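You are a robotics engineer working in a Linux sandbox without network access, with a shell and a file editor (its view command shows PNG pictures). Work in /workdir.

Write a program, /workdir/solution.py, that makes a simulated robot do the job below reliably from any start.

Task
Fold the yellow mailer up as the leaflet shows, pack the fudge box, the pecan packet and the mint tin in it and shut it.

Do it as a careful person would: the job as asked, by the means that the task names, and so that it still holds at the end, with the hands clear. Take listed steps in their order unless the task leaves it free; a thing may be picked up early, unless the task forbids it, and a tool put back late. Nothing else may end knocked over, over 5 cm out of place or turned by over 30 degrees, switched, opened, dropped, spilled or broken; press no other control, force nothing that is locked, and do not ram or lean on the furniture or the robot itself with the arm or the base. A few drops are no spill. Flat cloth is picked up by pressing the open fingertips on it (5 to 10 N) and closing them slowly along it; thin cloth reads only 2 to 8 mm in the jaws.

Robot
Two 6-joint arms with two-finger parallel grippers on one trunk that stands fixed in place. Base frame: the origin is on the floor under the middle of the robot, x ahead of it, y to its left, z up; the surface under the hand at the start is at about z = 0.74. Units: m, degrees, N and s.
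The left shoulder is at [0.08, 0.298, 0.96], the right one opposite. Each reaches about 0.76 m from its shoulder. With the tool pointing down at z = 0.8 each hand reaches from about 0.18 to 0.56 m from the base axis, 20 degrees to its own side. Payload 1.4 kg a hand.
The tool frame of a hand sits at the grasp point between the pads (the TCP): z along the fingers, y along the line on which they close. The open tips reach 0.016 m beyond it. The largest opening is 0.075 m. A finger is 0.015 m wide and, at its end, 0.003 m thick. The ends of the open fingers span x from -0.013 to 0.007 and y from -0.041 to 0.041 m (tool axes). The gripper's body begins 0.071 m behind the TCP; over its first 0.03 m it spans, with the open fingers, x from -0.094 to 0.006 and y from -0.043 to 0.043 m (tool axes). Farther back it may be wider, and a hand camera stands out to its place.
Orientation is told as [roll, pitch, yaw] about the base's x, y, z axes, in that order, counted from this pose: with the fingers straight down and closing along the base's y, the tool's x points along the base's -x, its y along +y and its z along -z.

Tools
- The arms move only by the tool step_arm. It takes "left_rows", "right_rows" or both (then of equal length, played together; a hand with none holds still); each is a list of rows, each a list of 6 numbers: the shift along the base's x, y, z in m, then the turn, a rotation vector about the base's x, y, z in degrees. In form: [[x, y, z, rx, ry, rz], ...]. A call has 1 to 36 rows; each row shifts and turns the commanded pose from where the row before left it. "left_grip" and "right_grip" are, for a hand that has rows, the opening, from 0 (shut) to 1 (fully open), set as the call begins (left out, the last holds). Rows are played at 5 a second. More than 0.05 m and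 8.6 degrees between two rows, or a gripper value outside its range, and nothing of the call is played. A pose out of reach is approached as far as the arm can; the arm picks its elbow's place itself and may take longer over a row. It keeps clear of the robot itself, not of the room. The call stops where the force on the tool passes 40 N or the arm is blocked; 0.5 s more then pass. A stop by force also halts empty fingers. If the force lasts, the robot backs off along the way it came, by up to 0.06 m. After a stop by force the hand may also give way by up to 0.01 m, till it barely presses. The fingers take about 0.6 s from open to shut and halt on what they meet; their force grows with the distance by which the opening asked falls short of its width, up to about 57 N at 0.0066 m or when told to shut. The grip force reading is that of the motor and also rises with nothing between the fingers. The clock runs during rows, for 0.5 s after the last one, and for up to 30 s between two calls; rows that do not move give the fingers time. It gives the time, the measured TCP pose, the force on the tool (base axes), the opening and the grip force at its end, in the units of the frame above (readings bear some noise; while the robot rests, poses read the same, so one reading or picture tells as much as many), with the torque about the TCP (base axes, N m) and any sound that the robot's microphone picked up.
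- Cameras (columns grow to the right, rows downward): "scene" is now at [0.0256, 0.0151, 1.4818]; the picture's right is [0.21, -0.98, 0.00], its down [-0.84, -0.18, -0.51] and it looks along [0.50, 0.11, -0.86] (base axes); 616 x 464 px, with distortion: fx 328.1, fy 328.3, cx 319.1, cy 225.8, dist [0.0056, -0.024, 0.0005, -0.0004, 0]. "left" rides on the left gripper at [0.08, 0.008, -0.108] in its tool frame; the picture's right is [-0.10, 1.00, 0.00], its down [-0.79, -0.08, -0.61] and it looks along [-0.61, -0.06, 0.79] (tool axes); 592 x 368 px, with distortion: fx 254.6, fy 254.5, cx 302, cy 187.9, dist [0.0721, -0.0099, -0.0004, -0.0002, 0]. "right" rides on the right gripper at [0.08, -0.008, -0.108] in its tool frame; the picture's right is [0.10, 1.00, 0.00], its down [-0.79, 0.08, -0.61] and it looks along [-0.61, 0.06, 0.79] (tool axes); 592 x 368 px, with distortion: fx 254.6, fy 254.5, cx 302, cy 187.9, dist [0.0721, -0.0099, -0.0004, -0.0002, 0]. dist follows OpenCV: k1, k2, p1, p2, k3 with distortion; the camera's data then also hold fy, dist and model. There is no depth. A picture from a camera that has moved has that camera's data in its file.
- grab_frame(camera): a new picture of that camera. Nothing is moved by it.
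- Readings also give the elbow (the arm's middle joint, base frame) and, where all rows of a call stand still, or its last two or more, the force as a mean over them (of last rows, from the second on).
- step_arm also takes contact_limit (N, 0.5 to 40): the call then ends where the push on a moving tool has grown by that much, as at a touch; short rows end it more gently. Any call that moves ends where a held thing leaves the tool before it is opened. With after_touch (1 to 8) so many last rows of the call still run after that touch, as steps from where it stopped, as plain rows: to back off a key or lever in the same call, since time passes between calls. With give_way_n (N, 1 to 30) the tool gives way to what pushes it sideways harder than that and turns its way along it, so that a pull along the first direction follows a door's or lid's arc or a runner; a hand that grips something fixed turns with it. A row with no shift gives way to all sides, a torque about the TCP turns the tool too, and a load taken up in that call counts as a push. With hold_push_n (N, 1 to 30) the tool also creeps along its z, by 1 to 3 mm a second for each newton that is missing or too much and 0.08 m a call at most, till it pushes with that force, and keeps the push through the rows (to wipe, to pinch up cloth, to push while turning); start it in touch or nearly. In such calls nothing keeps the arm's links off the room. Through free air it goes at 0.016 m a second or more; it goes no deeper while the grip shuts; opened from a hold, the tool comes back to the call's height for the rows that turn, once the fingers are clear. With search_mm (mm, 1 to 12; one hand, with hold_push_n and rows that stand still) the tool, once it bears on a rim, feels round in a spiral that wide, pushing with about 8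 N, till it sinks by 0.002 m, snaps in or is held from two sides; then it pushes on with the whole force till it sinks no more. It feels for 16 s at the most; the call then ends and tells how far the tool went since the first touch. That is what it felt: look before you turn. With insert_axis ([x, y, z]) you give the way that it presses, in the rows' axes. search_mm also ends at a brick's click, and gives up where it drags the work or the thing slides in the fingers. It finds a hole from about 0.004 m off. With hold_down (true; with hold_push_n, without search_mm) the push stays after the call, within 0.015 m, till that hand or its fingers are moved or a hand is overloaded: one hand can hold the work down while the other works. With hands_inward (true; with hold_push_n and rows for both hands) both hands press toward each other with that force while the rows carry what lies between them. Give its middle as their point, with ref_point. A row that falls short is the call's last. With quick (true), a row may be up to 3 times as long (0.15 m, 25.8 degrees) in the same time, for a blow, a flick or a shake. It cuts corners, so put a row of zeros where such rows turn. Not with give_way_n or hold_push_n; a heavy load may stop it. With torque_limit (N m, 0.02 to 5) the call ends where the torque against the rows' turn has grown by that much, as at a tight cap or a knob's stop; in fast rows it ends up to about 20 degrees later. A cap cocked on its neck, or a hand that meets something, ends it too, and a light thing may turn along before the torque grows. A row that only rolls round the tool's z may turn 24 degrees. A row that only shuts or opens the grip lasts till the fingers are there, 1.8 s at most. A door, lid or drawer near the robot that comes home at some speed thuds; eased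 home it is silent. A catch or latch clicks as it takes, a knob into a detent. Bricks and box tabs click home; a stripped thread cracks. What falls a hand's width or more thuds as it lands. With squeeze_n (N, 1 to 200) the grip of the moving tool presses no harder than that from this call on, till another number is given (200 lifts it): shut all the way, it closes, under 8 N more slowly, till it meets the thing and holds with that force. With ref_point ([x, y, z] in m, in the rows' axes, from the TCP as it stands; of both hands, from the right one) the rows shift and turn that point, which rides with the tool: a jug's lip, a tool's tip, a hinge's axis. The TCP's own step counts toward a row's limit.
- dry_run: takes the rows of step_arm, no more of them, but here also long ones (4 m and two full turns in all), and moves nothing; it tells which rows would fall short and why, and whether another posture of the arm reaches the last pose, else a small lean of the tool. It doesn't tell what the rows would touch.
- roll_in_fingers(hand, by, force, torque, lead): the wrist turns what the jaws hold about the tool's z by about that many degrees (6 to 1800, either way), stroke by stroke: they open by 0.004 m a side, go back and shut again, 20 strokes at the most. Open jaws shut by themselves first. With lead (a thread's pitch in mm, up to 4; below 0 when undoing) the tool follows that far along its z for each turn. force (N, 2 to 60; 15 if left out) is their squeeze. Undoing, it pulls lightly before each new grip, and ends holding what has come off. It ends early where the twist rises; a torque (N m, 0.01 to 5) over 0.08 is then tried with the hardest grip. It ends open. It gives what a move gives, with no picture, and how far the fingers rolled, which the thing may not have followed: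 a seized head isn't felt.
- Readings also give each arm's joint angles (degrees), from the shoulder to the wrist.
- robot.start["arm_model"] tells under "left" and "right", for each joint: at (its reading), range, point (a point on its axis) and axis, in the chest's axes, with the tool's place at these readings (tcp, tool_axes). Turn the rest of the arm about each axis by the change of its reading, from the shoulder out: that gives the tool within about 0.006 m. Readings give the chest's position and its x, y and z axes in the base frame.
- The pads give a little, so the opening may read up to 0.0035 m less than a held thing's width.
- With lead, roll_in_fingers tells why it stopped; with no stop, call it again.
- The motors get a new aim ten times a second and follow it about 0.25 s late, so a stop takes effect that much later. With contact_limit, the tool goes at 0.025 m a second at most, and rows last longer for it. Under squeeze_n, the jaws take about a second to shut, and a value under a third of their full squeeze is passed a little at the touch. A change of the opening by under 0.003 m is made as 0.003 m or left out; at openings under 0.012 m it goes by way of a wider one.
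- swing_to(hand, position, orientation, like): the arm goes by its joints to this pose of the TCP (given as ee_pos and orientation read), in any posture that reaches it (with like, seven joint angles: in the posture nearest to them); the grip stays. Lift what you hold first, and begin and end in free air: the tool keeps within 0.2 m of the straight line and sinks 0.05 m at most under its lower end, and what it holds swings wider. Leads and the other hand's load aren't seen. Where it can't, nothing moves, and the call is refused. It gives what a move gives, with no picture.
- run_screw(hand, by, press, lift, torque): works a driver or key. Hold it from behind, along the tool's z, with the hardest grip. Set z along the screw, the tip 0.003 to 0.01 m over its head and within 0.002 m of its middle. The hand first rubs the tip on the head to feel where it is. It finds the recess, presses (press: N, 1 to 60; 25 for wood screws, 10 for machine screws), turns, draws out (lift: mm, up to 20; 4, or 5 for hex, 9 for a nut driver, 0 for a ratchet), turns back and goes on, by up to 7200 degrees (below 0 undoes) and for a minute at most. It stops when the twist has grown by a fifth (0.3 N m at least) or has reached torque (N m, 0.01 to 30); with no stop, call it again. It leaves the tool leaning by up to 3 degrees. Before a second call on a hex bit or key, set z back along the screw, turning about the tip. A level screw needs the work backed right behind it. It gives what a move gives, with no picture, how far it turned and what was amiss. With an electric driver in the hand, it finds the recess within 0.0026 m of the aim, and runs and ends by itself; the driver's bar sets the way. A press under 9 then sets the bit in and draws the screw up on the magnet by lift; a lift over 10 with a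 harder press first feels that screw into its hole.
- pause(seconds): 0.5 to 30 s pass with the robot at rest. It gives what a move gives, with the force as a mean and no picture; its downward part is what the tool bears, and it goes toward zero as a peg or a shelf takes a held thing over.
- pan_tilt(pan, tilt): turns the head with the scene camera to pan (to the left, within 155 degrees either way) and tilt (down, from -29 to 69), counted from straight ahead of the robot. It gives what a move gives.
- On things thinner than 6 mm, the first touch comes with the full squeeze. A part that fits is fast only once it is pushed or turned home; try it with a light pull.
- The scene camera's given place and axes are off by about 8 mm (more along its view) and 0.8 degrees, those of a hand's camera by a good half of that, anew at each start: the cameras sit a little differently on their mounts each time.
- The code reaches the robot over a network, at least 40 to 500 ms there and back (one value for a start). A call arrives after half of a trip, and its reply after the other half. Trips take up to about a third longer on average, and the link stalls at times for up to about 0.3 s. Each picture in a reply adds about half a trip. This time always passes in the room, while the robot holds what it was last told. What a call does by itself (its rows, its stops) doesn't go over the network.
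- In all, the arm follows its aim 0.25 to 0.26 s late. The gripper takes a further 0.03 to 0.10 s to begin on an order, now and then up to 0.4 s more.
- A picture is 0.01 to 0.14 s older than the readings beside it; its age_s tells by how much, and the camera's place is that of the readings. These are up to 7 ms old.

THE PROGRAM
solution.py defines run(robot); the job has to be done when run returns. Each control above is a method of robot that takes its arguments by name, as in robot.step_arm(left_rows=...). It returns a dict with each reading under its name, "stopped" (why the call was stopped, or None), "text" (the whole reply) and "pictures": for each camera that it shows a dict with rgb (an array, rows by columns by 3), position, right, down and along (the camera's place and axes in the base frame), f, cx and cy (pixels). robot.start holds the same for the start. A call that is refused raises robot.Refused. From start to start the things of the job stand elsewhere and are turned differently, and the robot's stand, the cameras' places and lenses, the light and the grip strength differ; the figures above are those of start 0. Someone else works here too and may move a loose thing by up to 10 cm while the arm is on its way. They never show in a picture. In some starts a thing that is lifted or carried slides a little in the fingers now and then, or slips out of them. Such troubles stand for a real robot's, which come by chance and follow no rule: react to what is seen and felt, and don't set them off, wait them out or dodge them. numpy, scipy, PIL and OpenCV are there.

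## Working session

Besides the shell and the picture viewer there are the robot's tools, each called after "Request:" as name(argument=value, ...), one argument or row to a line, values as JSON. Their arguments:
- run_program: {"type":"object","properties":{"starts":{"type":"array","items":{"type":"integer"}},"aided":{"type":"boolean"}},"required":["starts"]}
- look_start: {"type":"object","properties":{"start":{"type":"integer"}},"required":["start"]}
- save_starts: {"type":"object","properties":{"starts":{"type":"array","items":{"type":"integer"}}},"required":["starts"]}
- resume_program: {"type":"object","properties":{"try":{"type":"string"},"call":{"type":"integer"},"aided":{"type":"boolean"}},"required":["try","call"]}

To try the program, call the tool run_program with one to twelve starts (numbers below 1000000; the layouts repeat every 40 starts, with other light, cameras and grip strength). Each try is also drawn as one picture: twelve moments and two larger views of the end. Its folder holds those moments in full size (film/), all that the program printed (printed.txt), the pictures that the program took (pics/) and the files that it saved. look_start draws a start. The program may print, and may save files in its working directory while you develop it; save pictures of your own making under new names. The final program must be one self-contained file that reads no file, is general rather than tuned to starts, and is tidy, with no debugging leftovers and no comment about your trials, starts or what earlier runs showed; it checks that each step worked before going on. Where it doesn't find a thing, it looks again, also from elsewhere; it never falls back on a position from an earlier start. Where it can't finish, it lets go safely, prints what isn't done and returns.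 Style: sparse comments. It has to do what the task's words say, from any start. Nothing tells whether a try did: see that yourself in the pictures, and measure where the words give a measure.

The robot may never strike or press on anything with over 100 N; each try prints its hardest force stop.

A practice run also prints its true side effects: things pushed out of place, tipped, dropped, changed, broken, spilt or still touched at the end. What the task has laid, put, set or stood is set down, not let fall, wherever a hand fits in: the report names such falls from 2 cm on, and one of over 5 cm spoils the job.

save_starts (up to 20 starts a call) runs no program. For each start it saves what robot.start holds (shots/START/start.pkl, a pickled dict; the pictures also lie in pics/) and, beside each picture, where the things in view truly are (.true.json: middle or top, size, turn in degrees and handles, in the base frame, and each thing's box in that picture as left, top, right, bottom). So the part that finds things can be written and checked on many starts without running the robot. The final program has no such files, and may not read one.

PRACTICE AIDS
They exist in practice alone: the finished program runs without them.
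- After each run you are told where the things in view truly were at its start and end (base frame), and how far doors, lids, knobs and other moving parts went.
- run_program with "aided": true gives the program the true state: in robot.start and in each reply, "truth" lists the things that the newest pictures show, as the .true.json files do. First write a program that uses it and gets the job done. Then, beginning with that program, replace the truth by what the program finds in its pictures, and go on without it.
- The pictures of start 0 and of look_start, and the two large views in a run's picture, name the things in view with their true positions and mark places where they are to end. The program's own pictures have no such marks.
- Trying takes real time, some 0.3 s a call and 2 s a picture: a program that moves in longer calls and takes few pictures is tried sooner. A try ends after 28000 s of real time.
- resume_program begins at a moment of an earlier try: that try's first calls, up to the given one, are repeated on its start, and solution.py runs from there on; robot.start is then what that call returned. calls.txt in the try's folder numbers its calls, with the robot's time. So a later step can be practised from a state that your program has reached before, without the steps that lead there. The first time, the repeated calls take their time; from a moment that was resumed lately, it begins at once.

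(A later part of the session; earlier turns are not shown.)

```bash
cd /workdir; cat > tmp/tab2.py <<'E'
import json,glob,pickle,numpy as np
from collections import defaultdict
acc=defaultdict(list)
for i in range(40):
    T={}
    for c in ['scene','left','right']:
        for t in json.load(open(f'shots/{i}/pics/000_{c}.true.json'))['things']: T[t['name']]=t
    m=T['yellow mailer']
    if 'yellow peg' in T: print(i,T['yellow peg'])
    a=T.get('yellow mailer left front ear')
    fw=T.get('yellow mailer front wall')
    yaw=np.radians(m['yaw'])
    if 'yellow mailer left inner wall' in T and 'yellow mailer right inner wall' in T:
        d=np.array(T['yellow mailer right inner wall']['handles'][0])-np.array(T['yellow mailer left inner wall']['handles'][0])
        yaw=np.arctan2(d[1],d[0])
    R=np.array([[np.cos(yaw),-np.sin(yaw),0],[np.sin(yaw),np.cos(yaw),0],[0,0,1]])
    c=np.array(m['centre'])
    for n,t in T.items():
        if n.startswith('yellow mailer '):
            for k in ['centre','pivot','top']:
                if k in t: acc[n,k].append(R.T@(np.array(t[k])-c))
            if 'handles' in t: acc[n,'handles'].append(R.T@(np.array(t['handles'][0])-c))
            if 'axis' in t: acc[n,'axis'].append(R.T@np.array(t['axis']))
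            if 'shut_open' in t: acc[n,'so'].append(t['shut_open']+[t['now']])
            if 'size' in t: acc[n,'size'].append(t['size'])
for k in sorted(acc):
    v=np.array(acc[k]); print(k,len(v),np.round(v.mean(0),4),np.round(v.std(0),4))
E
python3 tmp/tab2.py; python3 -c "
from PIL import Image
for k in range(3):
  ims=[Image.open(f'/workdir/shots/{i}/pics/000_scene.png') for i in range(9+k*12,min(40,21+k*12))]
  W=Image.new('RGB',(616*3,464*4))
  for i,m in enumerate(ims): W.paste(m,((i%3)*616,(i//3)*464))
  W.save(f'/workdir/tmp/m{k}.png')
"
```

```text
25 {'name': 'yellow peg', 'centre': [0.435, 0.88, 0.748], 'size': [0.072, 0.017, 0.016], 'yaw': 8.0, 'tilt': 0, 'foot_top_z': [0.74, 0.756]}
('yellow mailer back wall', 'axis') 31 [ 1.0009 -0.0018  0.    ] [0.0026 0.0048 0.    ]
('yellow mailer back wall', 'centre') 31 [0.0001 0.0868 0.    ] [0.0005 0.0004 0.    ]
('yellow mailer back wall', 'pivot') 31 [0.     0.0541 0.    ] [0.0005 0.0004 0.    ]
('yellow mailer back wall', 'so') 31 [90.  0.  0.] [0. 0. 0.]
('yellow mailer front wall', 'axis') 30 [-1.0005  0.0013  0.    ] [0.0027 0.0045 0.    ]
('yellow mailer front wall', 'centre') 30 [-0.     -0.0863  0.    ] [0.0005 0.0004 0.    ]
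('yellow mailer front wall', 'pivot') 30 [-0.0001 -0.054   0.    ] [0.0005 0.0004 0.    ]
('yellow mailer front wall', 'so') 30 [90.  0.  0.] [0. 0. 0.]
('yellow mailer inside', 'size') 40 [0.142 0.081] [0. 0.]
('yellow mailer inside', 'top') 40 [0.     0.0041 0.002 ] [0.0004 0.0003 0.    ]
('yellow mailer left back ear', 'axis') 26 [4.000e-04 1.001e+00 0.000e+00] [0.0048 0.0027 0.    ]
('yellow mailer left back ear', 'centre') 26 [-0.1139  0.0851  0.    ] [0.0004 0.0006 0.    ]
('yellow mailer left back ear', 'handles') 26 [-0.1318  0.0813  0.    ] [0.0003 0.0007 0.    ]
('yellow mailer left back ear', 'pivot') 26 [-0.0899  0.0874  0.    ] [0.0004 0.0005 0.    ]
('yellow mailer left back ear', 'so') 26 [90.  0.  0.] [0. 0. 0.]
('yellow mailer left front ear', 'axis') 31 [7.0000e-04 1.0008e+00 0.0000e+00] [0.0046 0.0026 0.    ]
('yellow mailer left front ear', 'centre') 31 [-0.1138 -0.0851  0.    ] [0.0005 0.0005 0.    ]
('yellow mailer left front ear', 'handles') 31 [-0.1318 -0.0812  0.    ] [0.0005 0.0006 0.    ]
('yellow mailer left front ear', 'pivot') 31 [-0.0899 -0.0872  0.    ] [0.0005 0.0006 0.    ]
('yellow mailer left front ear', 'so') 31 [90.  0.  0.] [0. 0. 0.]
('yellow mailer left inner wall', 'axis') 28 [-4.0000e-04  1.0011e+00  0.0000e+00] [0.0039 0.0024 0.    ]
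('yellow mailer left inner wall', 'centre') 28 [-0.1972 -0.      0.    ] [0.0003 0.0006 0.    ]
('yellow mailer left inner wall', 'handles') 28 [-0.2215 -0.      0.    ] [0.0004 0.0006 0.    ]
('yellow mailer left inner wall', 'pivot') 28 [-0.1651  0.      0.    ] [0.0004 0.0007 0.    ]
('yellow mailer left inner wall', 'so') 28 [90.  0.  0.] [0. 0. 0.]
('yellow mailer left lid wing', 'axis') 13 [4.0000e-04 1.0017e+00 0.0000e+00] [0.0054 0.0023 0.    ]
('yellow mailer left lid wing', 'centre') 13 [-0.1057  0.1715  0.    ] [0.0008 0.0006 0.    ]
('yellow mailer left lid wing', 'handles') 13 [-0.1298  0.1818  0.    ] [0.0007 0.0007 0.    ]
('yellow mailer left lid wing', 'pivot') 13 [-0.0818  0.1699  0.    ] [0.0008 0.0006 0.    ]
('yellow mailer left lid wing', 'so') 13 [90.  0.  0.] [0. 0. 0.]
('yellow mailer left outer wall', 'axis') 32 [2.0000e-04 1.0012e+00 0.0000e+00] [0.0042 0.0024 0.    ]
('yellow mailer left outer wall', 'centre') 32 [-0.126  0.     0.   ] [0.0004 0.0005 0.    ]
('yellow mailer left outer wall', 'pivot') 32 [-0.0934  0.      0.    ] [0.0004 0.0006 0.    ]
('yellow mailer left outer wall', 'so') 32 [90.  0.  0.] [0. 0. 0.]
('yellow mailer left wall top', 'axis') 31 [1.0000e-04 1.0009e+00 0.0000e+00] [0.0041 0.0025 0.    ]
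('yellow mailer left wall top', 'centre') 31 [-1.619e-01  1.000e-04  0.000e+00] [0.0004 0.0006 0.    ]
('yellow mailer left wall top', 'pivot') 31 [-0.1583  0.      0.    ] [0.0004 0.0007 0.    ]
('yellow mailer left wall top', 'so') 31 [90.  0.  0.] [0. 0. 0.]
('yellow mailer lid', 'axis') 18 [ 1.0012 -0.0023  0.    ] [0.0027 0.0057 0.    ]
('yellow mailer lid', 'centre') 18 [0.0004 0.1716 0.    ] [0.0007 0.0005 0.    ]
('yellow mailer lid', 'pivot') 18 [0.0003 0.119  0.    ] [0.0006 0.0004 0.    ]
('yellow mailer lid', 'so') 18 [90.  0.  0.] [0. 0. 0.]
('yellow mailer right back ear', 'axis') 33 [-0.0019 -1.0006  0.    ] [0.0047 0.0029 0.    ]
('yellow mailer right back ear', 'centre') 33 [0.1139 0.0851 0.    ] [0.0005 0.0006 0.    ]
('yellow mailer right back ear', 'handles') 33 [0.132  0.0812 0.    ] [0.0005 0.0005 0.    ]
('yellow mailer right back ear', 'pivot') 33 [0.0901 0.0872 0.    ] [0.0005 0.0005 0.    ]
('yellow mailer right back ear', 'so') 33 [90.  0.  0.] [0. 0. 0.]
('yellow mailer right front ear', 'axis') 33 [-0.0017 -1.0005  0.    ] [0.0047 0.0029 0.    ]
('yellow mailer right front ear', 'centre') 33 [ 0.1136 -0.0852  0.    ] [0.0004 0.0006 0.    ]
('yellow mailer right front ear', 'handles') 33 [ 0.1318 -0.0814  0.    ] [0.0005 0.0006 0.    ]
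('yellow mailer right front ear', 'pivot') 33 [ 0.0898 -0.0873  0.    ] [0.0004 0.0005 0.    ]
('yellow mailer right front ear', 'so') 33 [90.  0.  0.] [0. 0. 0.]
('yellow mailer right inner wall', 'axis') 29 [-0.0023 -1.0004  0.    ] [0.0041 0.003  0.    ]
('yellow mailer right inner wall', 'centre') 29 [ 0.1972 -0.0002  0.    ] [0.0004 0.0007 0.    ]
('yellow mailer right inner wall', 'handles') 29 [ 0.2214 -0.0003  0.    ] [0.0004 0.0007 0.    ]
('yellow mailer right inner wall', 'pivot') 29 [ 0.1652 -0.0002  0.    ] [0.0003 0.0007 0.    ]
('yellow mailer right inner wall', 'so') 29 [90.  0.  0.] [0. 0. 0.]
('yellow mailer right lid wing', 'axis') 18 [-0.0032 -1.0005  0.    ] [0.0047 0.0029 0.    ]
('yellow mailer right lid wing', 'centre') 18 [0.1063 0.1713 0.    ] [0.0008 0.0007 0.    ]
('yellow mailer right lid wing', 'handles') 18 [0.1304 0.1816 0.    ] [0.0007 0.0005 0.    ]
('yellow mailer right lid wing', 'pivot') 18 [0.0824 0.1697 0.    ] [0.0009 0.0005 0.    ]
('yellow mailer right lid wing', 'so') 18 [90.  0.  0.] [0. 0. 0.]
('yellow mailer right outer wall', 'axis') 36 [-0.0021 -1.0006  0.    ] [0.0041 0.0028 0.    ]
('yellow mailer right outer wall', 'centre') 36 [ 1.259e-01 -1.000e-04  0.000e+00] [0.0004 0.0006 0.    ]
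('yellow mailer right outer wall', 'pivot') 36 [ 0.0934 -0.0001  0.    ] [0.0004 0.0005 0.    ]
('yellow mailer right outer wall', 'so') 36 [90.  0.  0.] [0. 0. 0.]
('yellow mailer right wall top', 'axis') 32 [-0.0021 -1.0006  0.    ] [0.0042 0.0029 0.    ]
('yellow mailer right wall top', 'centre') 32 [ 1.619e-01 -1.000e-04  0.000e+00] [0.0004 0.0007 0.    ]
('yellow mailer right wall top', 'pivot') 32 [ 1.582e-01 -1.000e-04  0.000e+00] [0.0005 0.0007 0.    ]
('yellow mailer right wall top', 'so') 32 [90.  0.  0.] [0. 0. 0.]
('yellow mailer tuck flap', 'axis') 13 [ 1.001  -0.0024  0.    ] [0.0029 0.0064 0.    ]
('yellow mailer tuck flap', 'centre') 13 [0.0005 0.2527 0.    ] [0.0012 0.0004 0.    ]
('yellow mailer tuck flap', 'handles') 13 [0.0004 0.2737 0.    ] [0.0013 0.0002 0.    ]
('yellow mailer tuck flap', 'pivot') 13 [0.0005 0.2237 0.    ] [0.0011 0.0004 0.    ]
('yellow mailer tuck flap', 'so') 13 [90.  0.  0.] [0. 0. 0.]
```

View /workdir/tmp/m0.png

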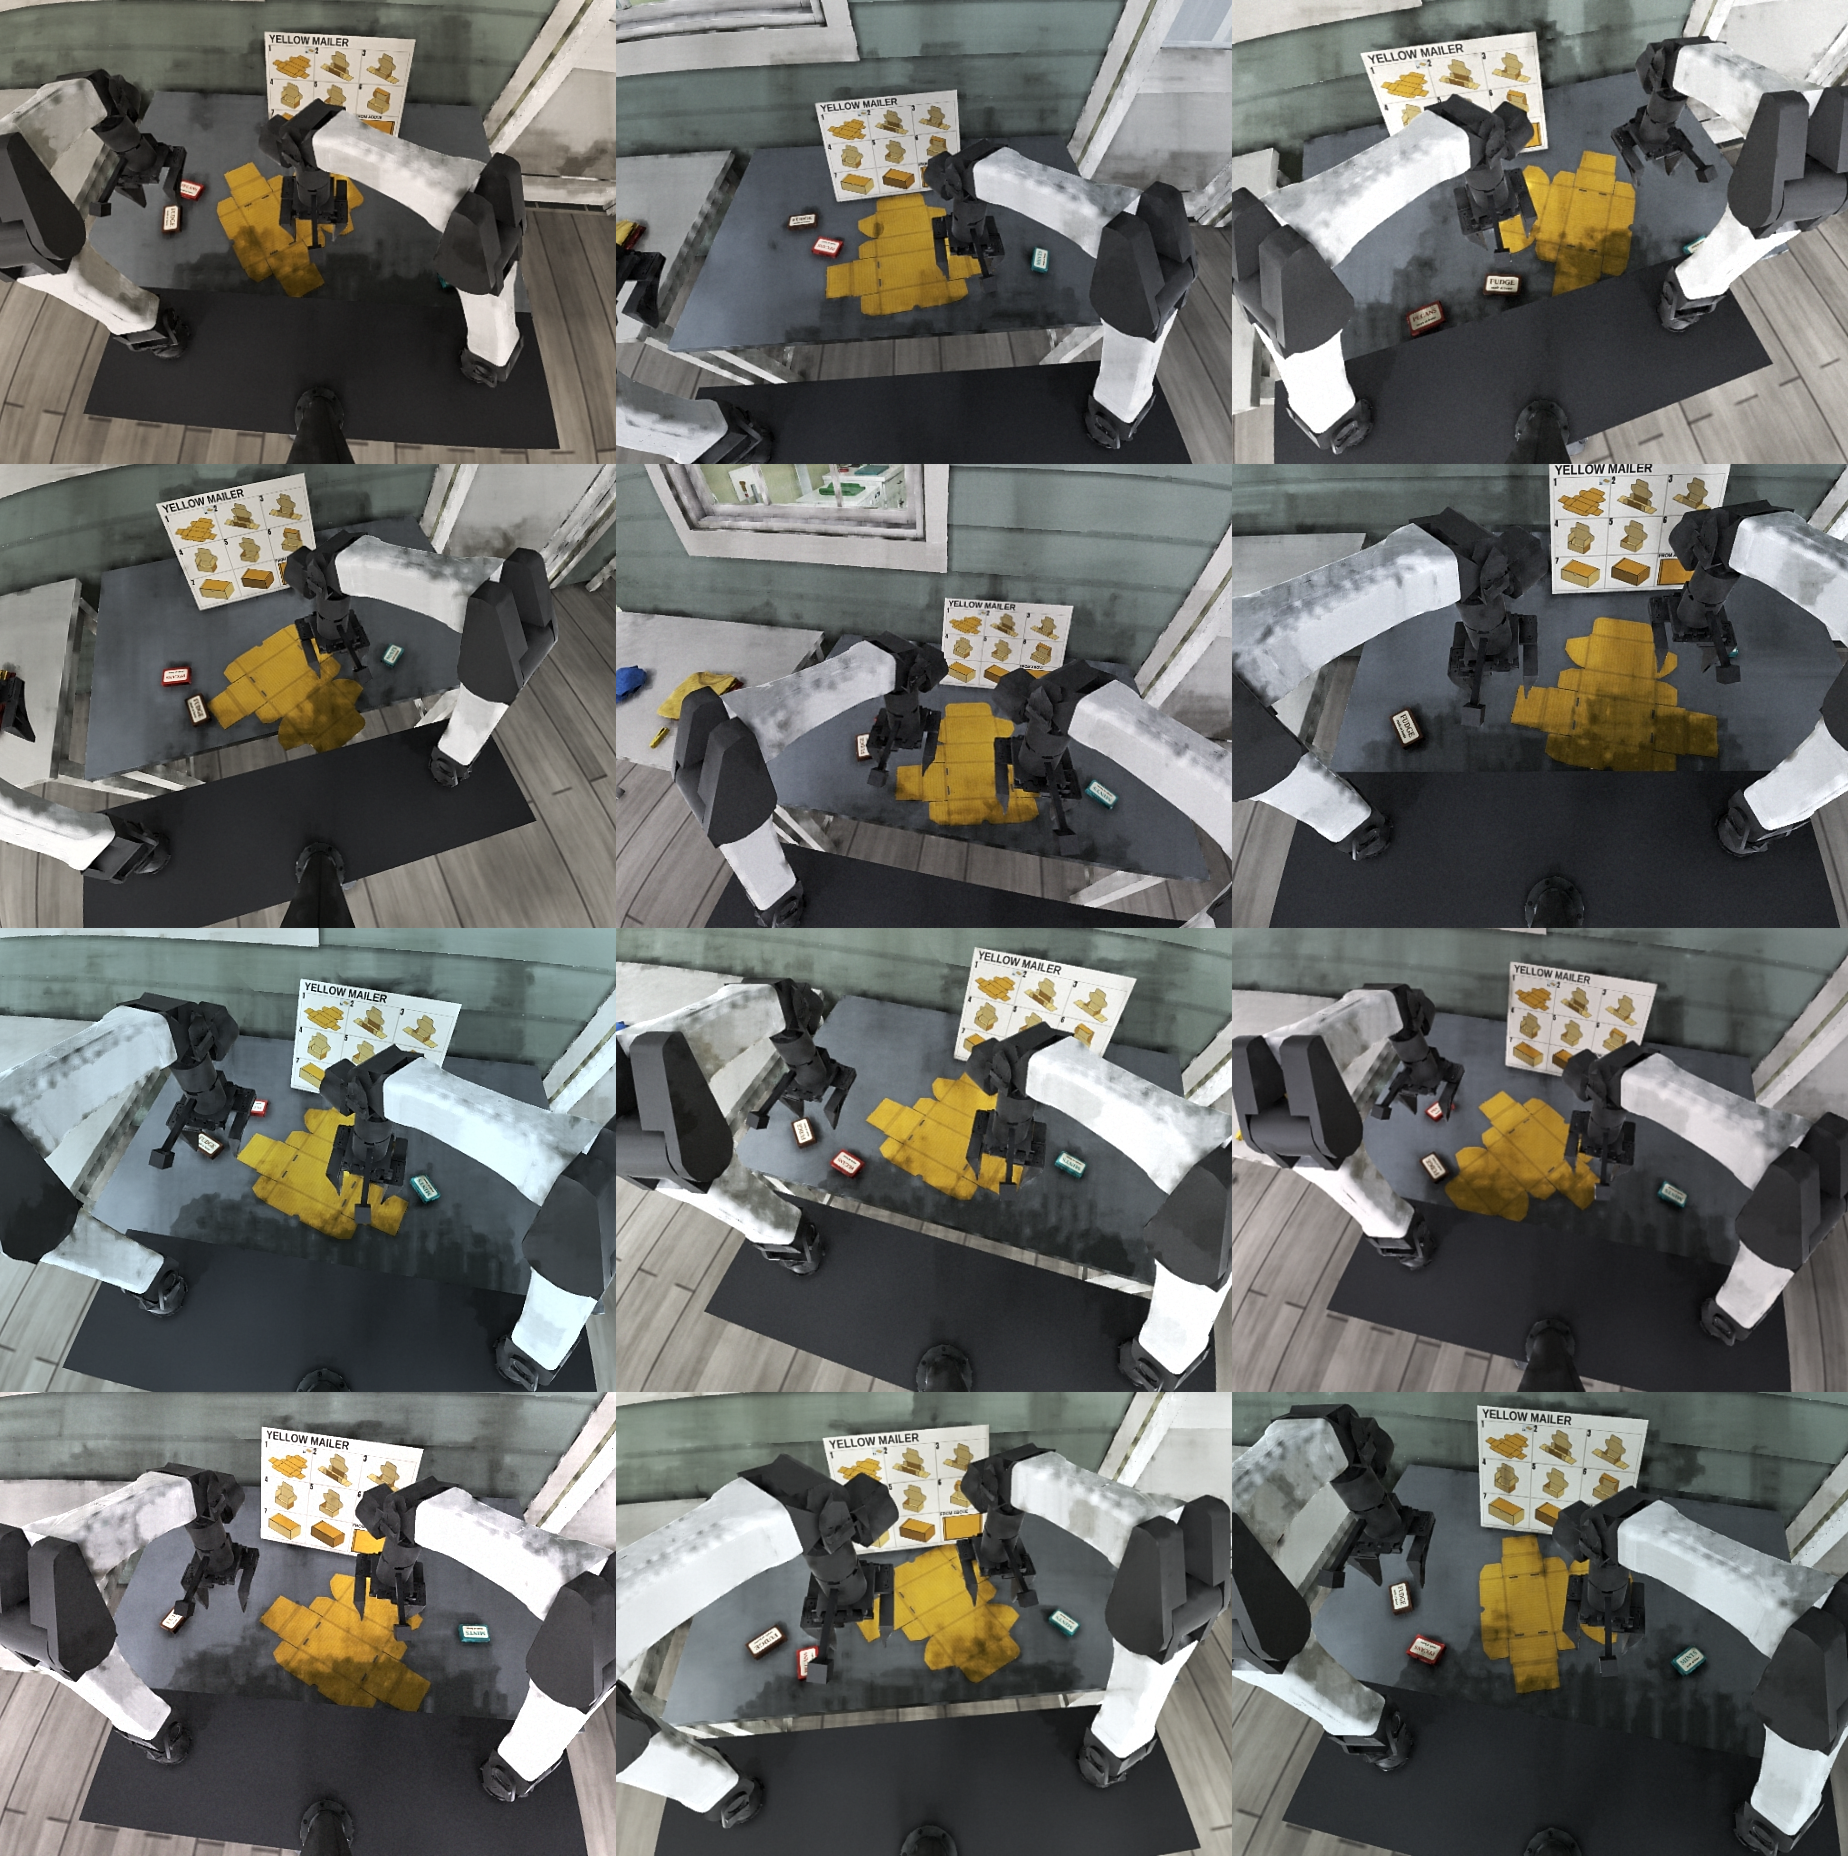

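```bash
cd /workdir; cat > solution.py <<'E'
import numpy as np, time, os, sys
from scipy.spatial.transform import Rotation as Rot
R0=np.diag([-1.,1,-1])
def ori2R(o): return Rot.from_euler('xyz',o,degrees=True).as_matrix()@R0
def run(robot):
    print(os.getcwd(), sys.version, [a for a in dir(robot) if not a.startswith('_')])
    s=robot.start
    cmd={h:[np.array(s[h+'_ee_pos']),ori2R(s[h+'_orientation'])] for h in ('left','right')}
    def go(**kw):
        n=1
        for h in ('left','right'):
            if h in kw:
                p,o=kw[h]; dp=np.array(p)-cmd[h][0]; dr=Rot.from_matrix(ori2R(o)@cmd[h][1].T).as_rotvec(degrees=True)
                n=max(n,int(np.ceil(np.linalg.norm(dp)/.03)),int(np.ceil(np.linalg.norm(dr)/6)))
        a={}
        for h in ('left','right'):
            if h in kw:
                p,o=kw[h]; dp=np.array(p)-cmd[h][0]; dr=Rot.from_matrix(ori2R(o)@cmd[h][1].T).as_rotvec(degrees=True)
                a[h+'_rows']=[list(dp/n)+list(dr/n)]*n
                cmd[h]=[np.array(p),ori2R(o)]
        for k in kw:
            if k not in ('left','right'): a[k]=kw[k]
        t=time.time()
        r=robot.step_arm(**a)
        print('----',time.time()-t,list(r.keys()),list(r.get('pictures',{}).keys()));print(r['text'])
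        return r
    def pic(c):
        t=time.time()
        r=robot.grab_frame(camera=c); print('pic',time.time()-t,r['text'],list(r.keys()))
        return r
    go(left=([0.25,0.45,1.0],[0,0,0]),right=([0.25,-0.45,1.0],[0,0,0]))
    r=robot.pan_tilt(pan=8,tilt=55); print(r['text'])
    r=pic('scene')
    import json; print(json.dumps(r.get('truth')))
    go(left=([0.58,0.13,0.92],[0,-35,0]))
    pic('left')
    go(left=([0.68,0.13,0.87],[0,-45,0]))
    pic('left')
    go(left=([0.40,0.11,0.85],[0,20,0]))
    pic('left')
    go(left=([0.40,0.11,0.95],[0,0,0]),right=([0.40,-0.05,0.95],[0,-50,90]))
    pic('right');pic('scene')
    go(left=([0.40,0.11,0.95],[0,0,0]),left_grip=0)
    pic('right');pic('left')
    go(left=([0.40,0.11,0.95],[0,0,-80]))
    pic('right')
    go(left=([0.40,0.11,0.95],[0,0,-80]),left_grip=1)
    pic('right')
E
```

```text
(no output)
```

Request:
run_program(
  starts=[0],
  aided=true,
)

```text
start 0: the program ran to its end; ended at 25 s after 19 calls; force stops 0; side effects: none; picture: runs/003_start0/film.png
truly, at the start (base frame, m): yellow mailer middle [0.4, 0.108, 0.741], turned -89.0 degrees; fudge box middle [0.301, 0.407, 0.749], turned -158.0 degrees; yellow mailer inside top [0.404, 0.108, 0.743], turned -89.0 degrees; pecan packet middle [0.553, 0.327, 0.748], turned -106.0 degrees; mint tin middle [0.438, -0.321, 0.748], turned 178.0 degrees; yellow mailer right front ear middle [0.317, -0.007, 0.741], turned to -0.0 degrees (shut 90.0, open 0.0); yellow mailer left front ear middle [0.313, 0.22, 0.741], turned to -0.0 degrees (shut 90.0, open 0.0); yellow mailer right outer wall middle [0.402, -0.018, 0.741], turned to -0.0 degrees (shut 90.0, open 0.0); yellow mailer front wall middle [0.314, 0.106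, 0.741], turned to 0.0 degrees (shut 90.0, open 0.0); yellow mailer right wall top middle [0.403, -0.054, 0.741], turned to 0.0 degrees (shut 90.0, open 0.0); yellow mailer left wall top middle [0.398, 0.27, 0.741], turned to 0.0 degrees (shut 90.0, open 0.0); yellow mailer right inner wall middle [0.403, -0.089, 0.741], turned to 0.0 degrees (shut 90.0, open 0.0); yellow mailer left inner wall middle [0.397, 0.305, 0.741], turned to 0.0 degrees (shut 90.0, open 0.0); yellow mailer left outer wall middle [0.398, 0.234, 0.741], turned to -0.0 degrees (shut 90.0, open 0.0); yellow mailer left back ear middle [0.483, 0.223, 0.741], turned to 0.0 degrees (shut 90.0, open 0.0); yellow mailer right back ear middle [0.487, -0.004, 0.741], turned to 0.0 degrees (shut 90.0, open 0.0)
truly, at the end (base frame, m): yellow mailer middle [0.4, 0.108, 0.741], turned -89.0 degrees; fudge box middle [0.301, 0.407, 0.749], turned -158.0 degrees; yellow mailer inside top [0.404, 0.108, 0.743], turned -89.0 degrees; pecan packet middle [0.553, 0.327, 0.748], turned -106.0 degrees; mint tin middle [0.438, -0.321, 0.748], turned 178.0 degrees; yellow mailer right wall top middle [0.403, -0.054, 0.741], turned to 0.0 degrees (shut 90.0, open 0.0); yellow mailer front wall middle [0.314, 0.106, 0.741], turned to 0.0 degrees (shut 90.0, open 0.0); yellow mailer right outer wall middle [0.402, -0.018, 0.741], turned to -0.0 degrees (shut 90.0, open 0.0); yellow mailer right inner wall middle [0.403, -0.089, 0.741], turned to 0.0 degrees (shut 90.0, open 0.0); yellow mailer back wall middle [0.487, 0.109, 0.741], turned to -0.0 degrees (shut 90.0, open 0.0); yellow mailer right front ear middle [0.317, -0.007, 0.741], turned to -0.0 degrees (shut 90.0, open 0.0); yellow mailer left outer wall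 middle [0.398, 0.234, 0.741], turned to -0.0 degrees (shut 90.0, open 0.0); yellow mailer right back ear middle [0.487, -0.004, 0.741], turned to 0.0 degrees (shut 90.0, open 0.0); yellow mailer left front ear middle [0.313, 0.22, 0.741], turned to -0.0 degrees (shut 90.0, open 0.0); yellow mailer left back ear middle [0.483, 0.223, 0.741], turned to 0.0 degrees (shut 90.0, open 0.0); yellow mailer left wall top middle [0.398, 0.27, 0.741], turned to 0.0 degrees (shut 90.0, open 0.0)
truly, parts that move: yellow mailer right front ear turns from 90 (shut) to 0 (open) degrees: -0 at the start, -0 to -0 on the way, -0 at the end; yellow mailer left front ear turns from 90 (shut) to 0 (open) degrees: -0 at the start, -0 to -0 on the way, -0 at the end; yellow mailer right outer wall turns from 90 (shut) to 0 (open) degrees: -0 at the start, -0 to -0 on the way, -0 at the end; yellow mailer front wall turns from 90 (shut) to 0 (open) degrees: 0 at the start, 0 to 0 on the way, 0 at the end; yellow mailer right wall top turns from 90 (shut) to 0 (open) degrees: 0 at the start, 0 to 0 on the way, 0 at the end; yellow mailer left wall top turns from 90 (shut) to 0 (open) degrees: 0 at the start, 0 to 0 on the way, 0 at the end; yellow mailer right inner wall turns from 90 (shut) to 0 (open) degrees: 0 at the start, 0 to 0 on the way, 0 at the end; yellow mailer left inner wall turns from 90 (shut) to 0 (open) degrees: 0 at the start, 0 to 0 on the way, 0 at the end
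t_gripper_force', 'right_joint angles', 'right_elbow', "left joints allow a turn about the tool's z of", 'chest position', 'chest axes', 'head pan, tilt', 'truth', 'pictures'] []
time: 23.1
left_ee_pos: [0.3987, 0.1106, 0.9431]
left_orientation: [-1.4, 0.7, -77.7]
left_force: [2.4, -1.3, 1.4]
left_ft_torque: [0.01, 0.03, 0.02]
left_grip_width: 0.0
left_gripper_force: 43.9
left_joint angles: [33.5, 35.3, 0.0, 66.8, 79.4, 89.5, -44.2]
left_elbow: [0.204, 0.205, 1.176]
right_ee_pos: [0.3966, -0.0555, 0.9494]
right_orientation: [1.0, -49.0, 88.3]
right_force: [-1.3, -0.4, -1.0]
right_ft_torque: [-0.04, 0.03, -0.01]
right_grip_width: 0.0749
right_gripper_force: 0.2
right_joint angles: [23.7, 15.4, 0.0, 101.2, 38.2, 46.5, -54.8]
right_elbow: [0.1431, -0.2639, 1.2138]
left joints allow a turn about the tool's z of: [70.0, -170.0]
chest position: [-0.0, 0.0001, 0.9601]
chest axes: [[1.0, 0.0, 0.0], [0.0, 1.0, 0.0], [0.0, 0.0, 1.0]]
head pan, tilt: [7.9, 55.0]
pic 0.7286152839660645 taken ['stopped', 'text', 'taken', 'truth', 'pictures']
---- 0.92486572265625 ['stopped', 'text', 'time', 'left_ee_pos', 'left_orientation', 'left_force', 'left_mean force', 'left_ft_torque', 'left_grip_width', 'left_gripper_force', 'left_joint angles', 'left_elbow', 'right_ee_pos', 'right_orientation', 'right_force', 'right_mean force', 'right_ft_torque', 'right_grip_width', 'right_gripper_force', 'right_joint angles', 'right_elbow', "left joints allow a turn about the tool's z of", 'chest position', 'chest axes', 'head pan, tilt', 'truth', 'pictures'] []
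time: 24.6
left_ee_pos: [0.3991, 0.1104, 0.9432]
left_orientation: [-1.3, 0.5, -79.1]
left_force: [2.5, -1.5, 0.0]
left_mean force: [2.03, -1.35, 0.24]
left_ft_torque: [-0.01, 0.02, 0.05]
left_grip_width: 0.0749
left_gripper_force: 0.0
left_joint angles: [33.6, 35.0, 0.0, 67.2, 79.1, 89.5, -45.5]
left_elbow: [0.203, 0.2048, 1.1762]
right_ee_pos: [0.3967, -0.0555, 0.9495]
right_orientation: [0.9, -49.0, 88.3]
right_force: [-1.6, -0.9, -0.2]
right_mean force: [-1.59, -0.28, -0.05]
right_ft_torque: [-0.02, 0.02, -0.04]
right_grip_width: 0.0749
right_gripper_force: 0.1
right_joint angles: [23.7, 15.4, 0.0, 101.2, 38.2, 46.5, -54.8]
right_elbow: [0.1431, -0.2639, 1.2138]
left joints allow a turn about the tool's z of: [70.0, -170.0]
chest position: [-0.0, 0.0001, 0.9601]
chest axes: [[1.0, 0.0, 0.0], [0.0, 1.0, 0.0], [0.0, 0.0, 1.0]]
head pan, tilt: [7.9, 55.0]
pic 0.5214135646820068 taken ['stopped', 'text', 'taken', 'truth', 'pictures']
```

```bash
cd /workdir/runs/003_start0; ls -R . | head -70; head -c 2500 printed.txt; cat calls.txt | cut -c1-200; grep -E "^(----|pic)" printed.txt | cut -c1-40
```

```text
.:
calls.txt
film
film.png
pics
printed.txt
solution.py

./film:
00_0s.png
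01_5s.png
02_5s.png
03_10s.png
04_10s.png
05_18s.png
06_18s.png
07_18s.png
08_18s.png
09_23s.png
10_23s.png
11_25s.png

./pics:
000_left.json
000_left.png
000_right.json
000_right.png
000_scene.json
000_scene.png
003_scene.json
003_scene.png
005_left.json
005_left.png
008_left.json
008_left.png
010_left.json
010_left.png
013_right.json
013_right.png
014_scene.json
014_scene.png
016_right.json
016_right.png
017_left.json
017_left.png
020_right.json
020_right.png
022_right.json
022_right.png
/workdir/runs/003_start0 3.13.15 (main, Aug  5 2026, 12:25:43) [GCC 15.3.0] ['Refused', 'start']
---- 1.4945287704467773 ['stopped', 'text', 'time', 'left_ee_pos', 'left_orientation', 'left_force', 'left_ft_torque', 'left_grip_width', 'left_gripper_force', 'left_joint angles', 'left_elbow', 'right_ee_pos', 'right_orientation', 'right_force', 'right_ft_torque', 'right_grip_width', 'right_gripper_force', 'right_joint angles', 'right_elbow', "left joints allow a turn about the tool's z of", "right joints allow a turn about the tool's z of", 'chest position', 'chest axes', 'head pan, tilt', 'truth', 'pictures'] []
time: 3.4
left_ee_pos: [0.2442, 0.4468, 0.9987]
left_orientation: [0.0, 1.1, 0.8]
left_force: [-1.1, -1.2, 0.0]
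left_ft_torque: [0.01, 0.01, 0.01]
left_grip_width: 0.0749
left_gripper_force: 0.1
left_joint angles: [-32.5, 0.8, 0.0, 99.7, 80.4, 90.6, -31.7]
left_elbow: [0.0799, 0.313, 1.2239]
right_ee_pos: [0.2471, -0.4473, 0.9977]
right_orientation: [-0.7, 0.4, -1.6]
right_force: [-2.1, 0.5, -1.2]
right_ft_torque: [-0.02, 0.01, -0.02]
right_grip_width: 0.0749
right_gripper_force: 0.1
right_joint angles: [-32.2, 0.6, 0.0, 100.0, 79.4, 90.8, -30.6]
right_elbow: [0.0789, -0.312, 1.2241]
left joints allow a turn about the tool's z of: [80.0, -160.0]
right joints allow a turn about the tool's z of: [160.0, -80.0]
chest position: [-0.0, 0.0001, 0.9601]
chest axes: [[1.0, 0.0, 0.0], [0.0, 1.0, 0.0], [0.0, 0.0, 1.0]]
head pan, tilt: [11.9, 59.0]
time: 4.6
left_ee_pos: [0.2446, 0.4477, 0.9992]
left_orientation: [0.0, 0.9, 0.2]
left_force: [-0.7, -0.7, -0.7]
left_ft_torque: [0.01, 0.02, 0.01]
left_grip_width: 0.0749
left_gripper_force: 0.1
left_joint angles: [-32.6, 0.8, 0.0, 99.6, 80.4, 90.5, -32.3]
left_elbow: [0.0799, 0.313, 1.2239]
right_ee_pos: [0.2472, -0.4484, 0.9978]
right_orientation: [-0.6, 0.4, -0.5]
right_force: [-1.4, 0.7, -1.0]
right_ft_torque: [0.01, 0.0, -0.03]
right_grip_width: 0.0749
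right_gripper_force: 0.1
right_joint angles: [-32.3, 0.6, 0.0, 100.0, 79.4, 90.7, -31.8]
right_elbow: [0.0789, -0.312, 1.2241]
chest position: [-0.0, 0.0001, 0.9601]
chest axes: [[1.0, 0.0, 0.0], [0.0, 1.0, 0.0], [0.0, 0.0, 1.0]]
head pan, tilt: [8.0, 55.0]
pic 0.6399848461151123 taken ['stopped', 'text', 'taken', 'truth', 'pictures']
[{"name": "yellow mailer", "centre": [0.4, 0.108, 0.741], "size": [0.186, 0.108, 0.003], "yaw": -89.0, "tilt": 0, "foot_top_z": [0.74, 0.743]}, {"name": "fudge box", "centre": [0.301, 0.407, 0.749], "size": [0.085, 0.048, 0.018], "y1 3.4 s step_arm
2 4.6 s pan_tilt
3 4.7 s grab_frame
4 8.6 s step_arm
5 8.8 s grab_frame
6 10.2 s step_arm
7 10.4 s grab_frame
8 13.3 s step_arm
9 13.4 s grab_frame
10 17.6 s step_arm
11 17.7 s grab_frame
12 17.9 s grab_frame
13 19.3 s step_arm
14 19.4 s grab_frame
15 19.6 s grab_frame
16 23.1 s step_arm
17 23.2 s grab_frame
18 24.6 s step_arm
19 24.7 s grab_frame
---- 1.4945287704467773 ['stopped', 'tex
pic 0.6399848461151123 taken ['stopped',
---- 2.6053128242492676 ['stopped', 'tex
pic 0.5409350395202637 taken ['stopped',
---- 1.1240520477294922 ['stopped', 'tex
pic 0.7608728408813477 taken ['stopped',
---- 1.34830904006958 ['stopped', 'text'
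pic 0.5303266048431396 taken ['stopped',
---- 2.8211867809295654 ['stopped', 'tex
pic 1.1848514080047607 taken ['stopped',
pic 0.618431568145752 taken ['stopped', 
---- 0.9006142616271973 ['stopped', 'tex
pic 0.707951545715332 taken ['stopped', 
pic 0.5703639984130859 taken ['stopped',
---- 1.455348014831543 ['stopped', 'text
pic 0.7286152839660645 taken ['stopped',
---- 0.92486572265625 ['stopped', 'text'
pic 0.5214135646820068 taken ['stopped',
```

View /workdir/runs/003_start0/film.png

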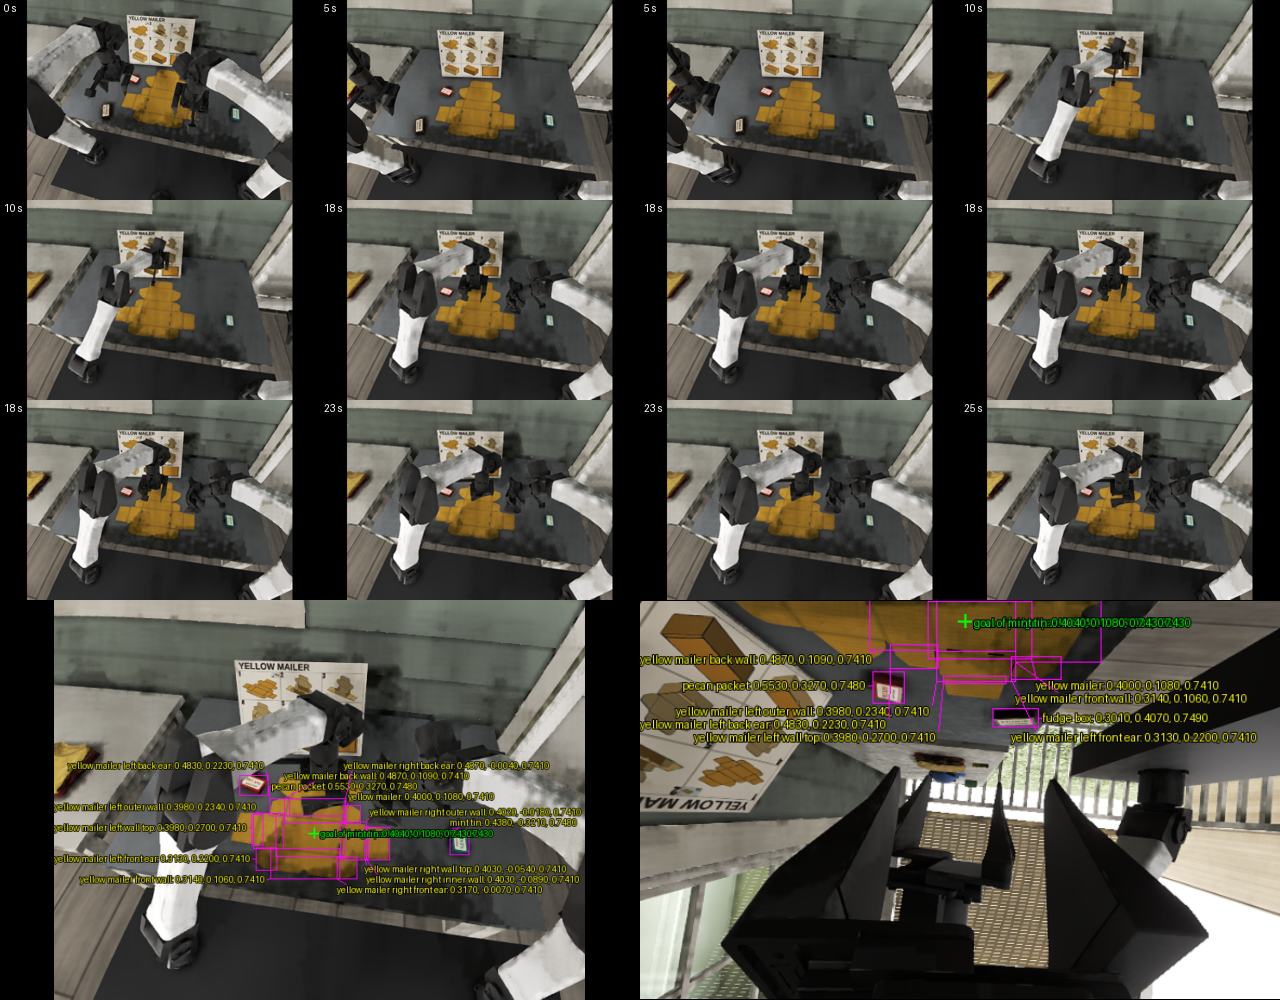

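```bash
cd /workdir; cat > mont.py <<'E'
import sys,glob
from PIL import Image,ImageDraw
# usage: mont.py out cols scale files...
out,cols,sc=sys.argv[1],int(sys.argv[2]),float(sys.argv[3])
fs=sys.argv[4:]
ims=[]
for f in fs:
    m=Image.open(f).convert('RGB')
    if f.endswith('left.png') or f.endswith('right.png'): m=m.rotate(180)
    m=m.resize((int(m.width*sc),int(m.height*sc)),Image.LANCZOS)
    ImageDraw.Draw(m).text((3,3),f.split('/')[-1],fill=(0,255,0)); ims.append(m)
w=max(m.width for m in ims);h=max(m.height for m in ims)
W=Image.new('RGB',(w*cols,h*((len(ims)+cols-1)//cols)))
for i,m in enumerate(ims): W.paste(m,((i%cols)*w,(i//cols)*h))
W.save(out)
E
P=runs/003_start0/pics; python3 mont.py tmp/a.png 2 1.4 $P/005_left.png $P/008_left.png $P/010_left.png $P/013_right.png $P/016_right.png $P/017_left.png $P/020_right.png $P/022_right.png
```

```text
(no output)
```

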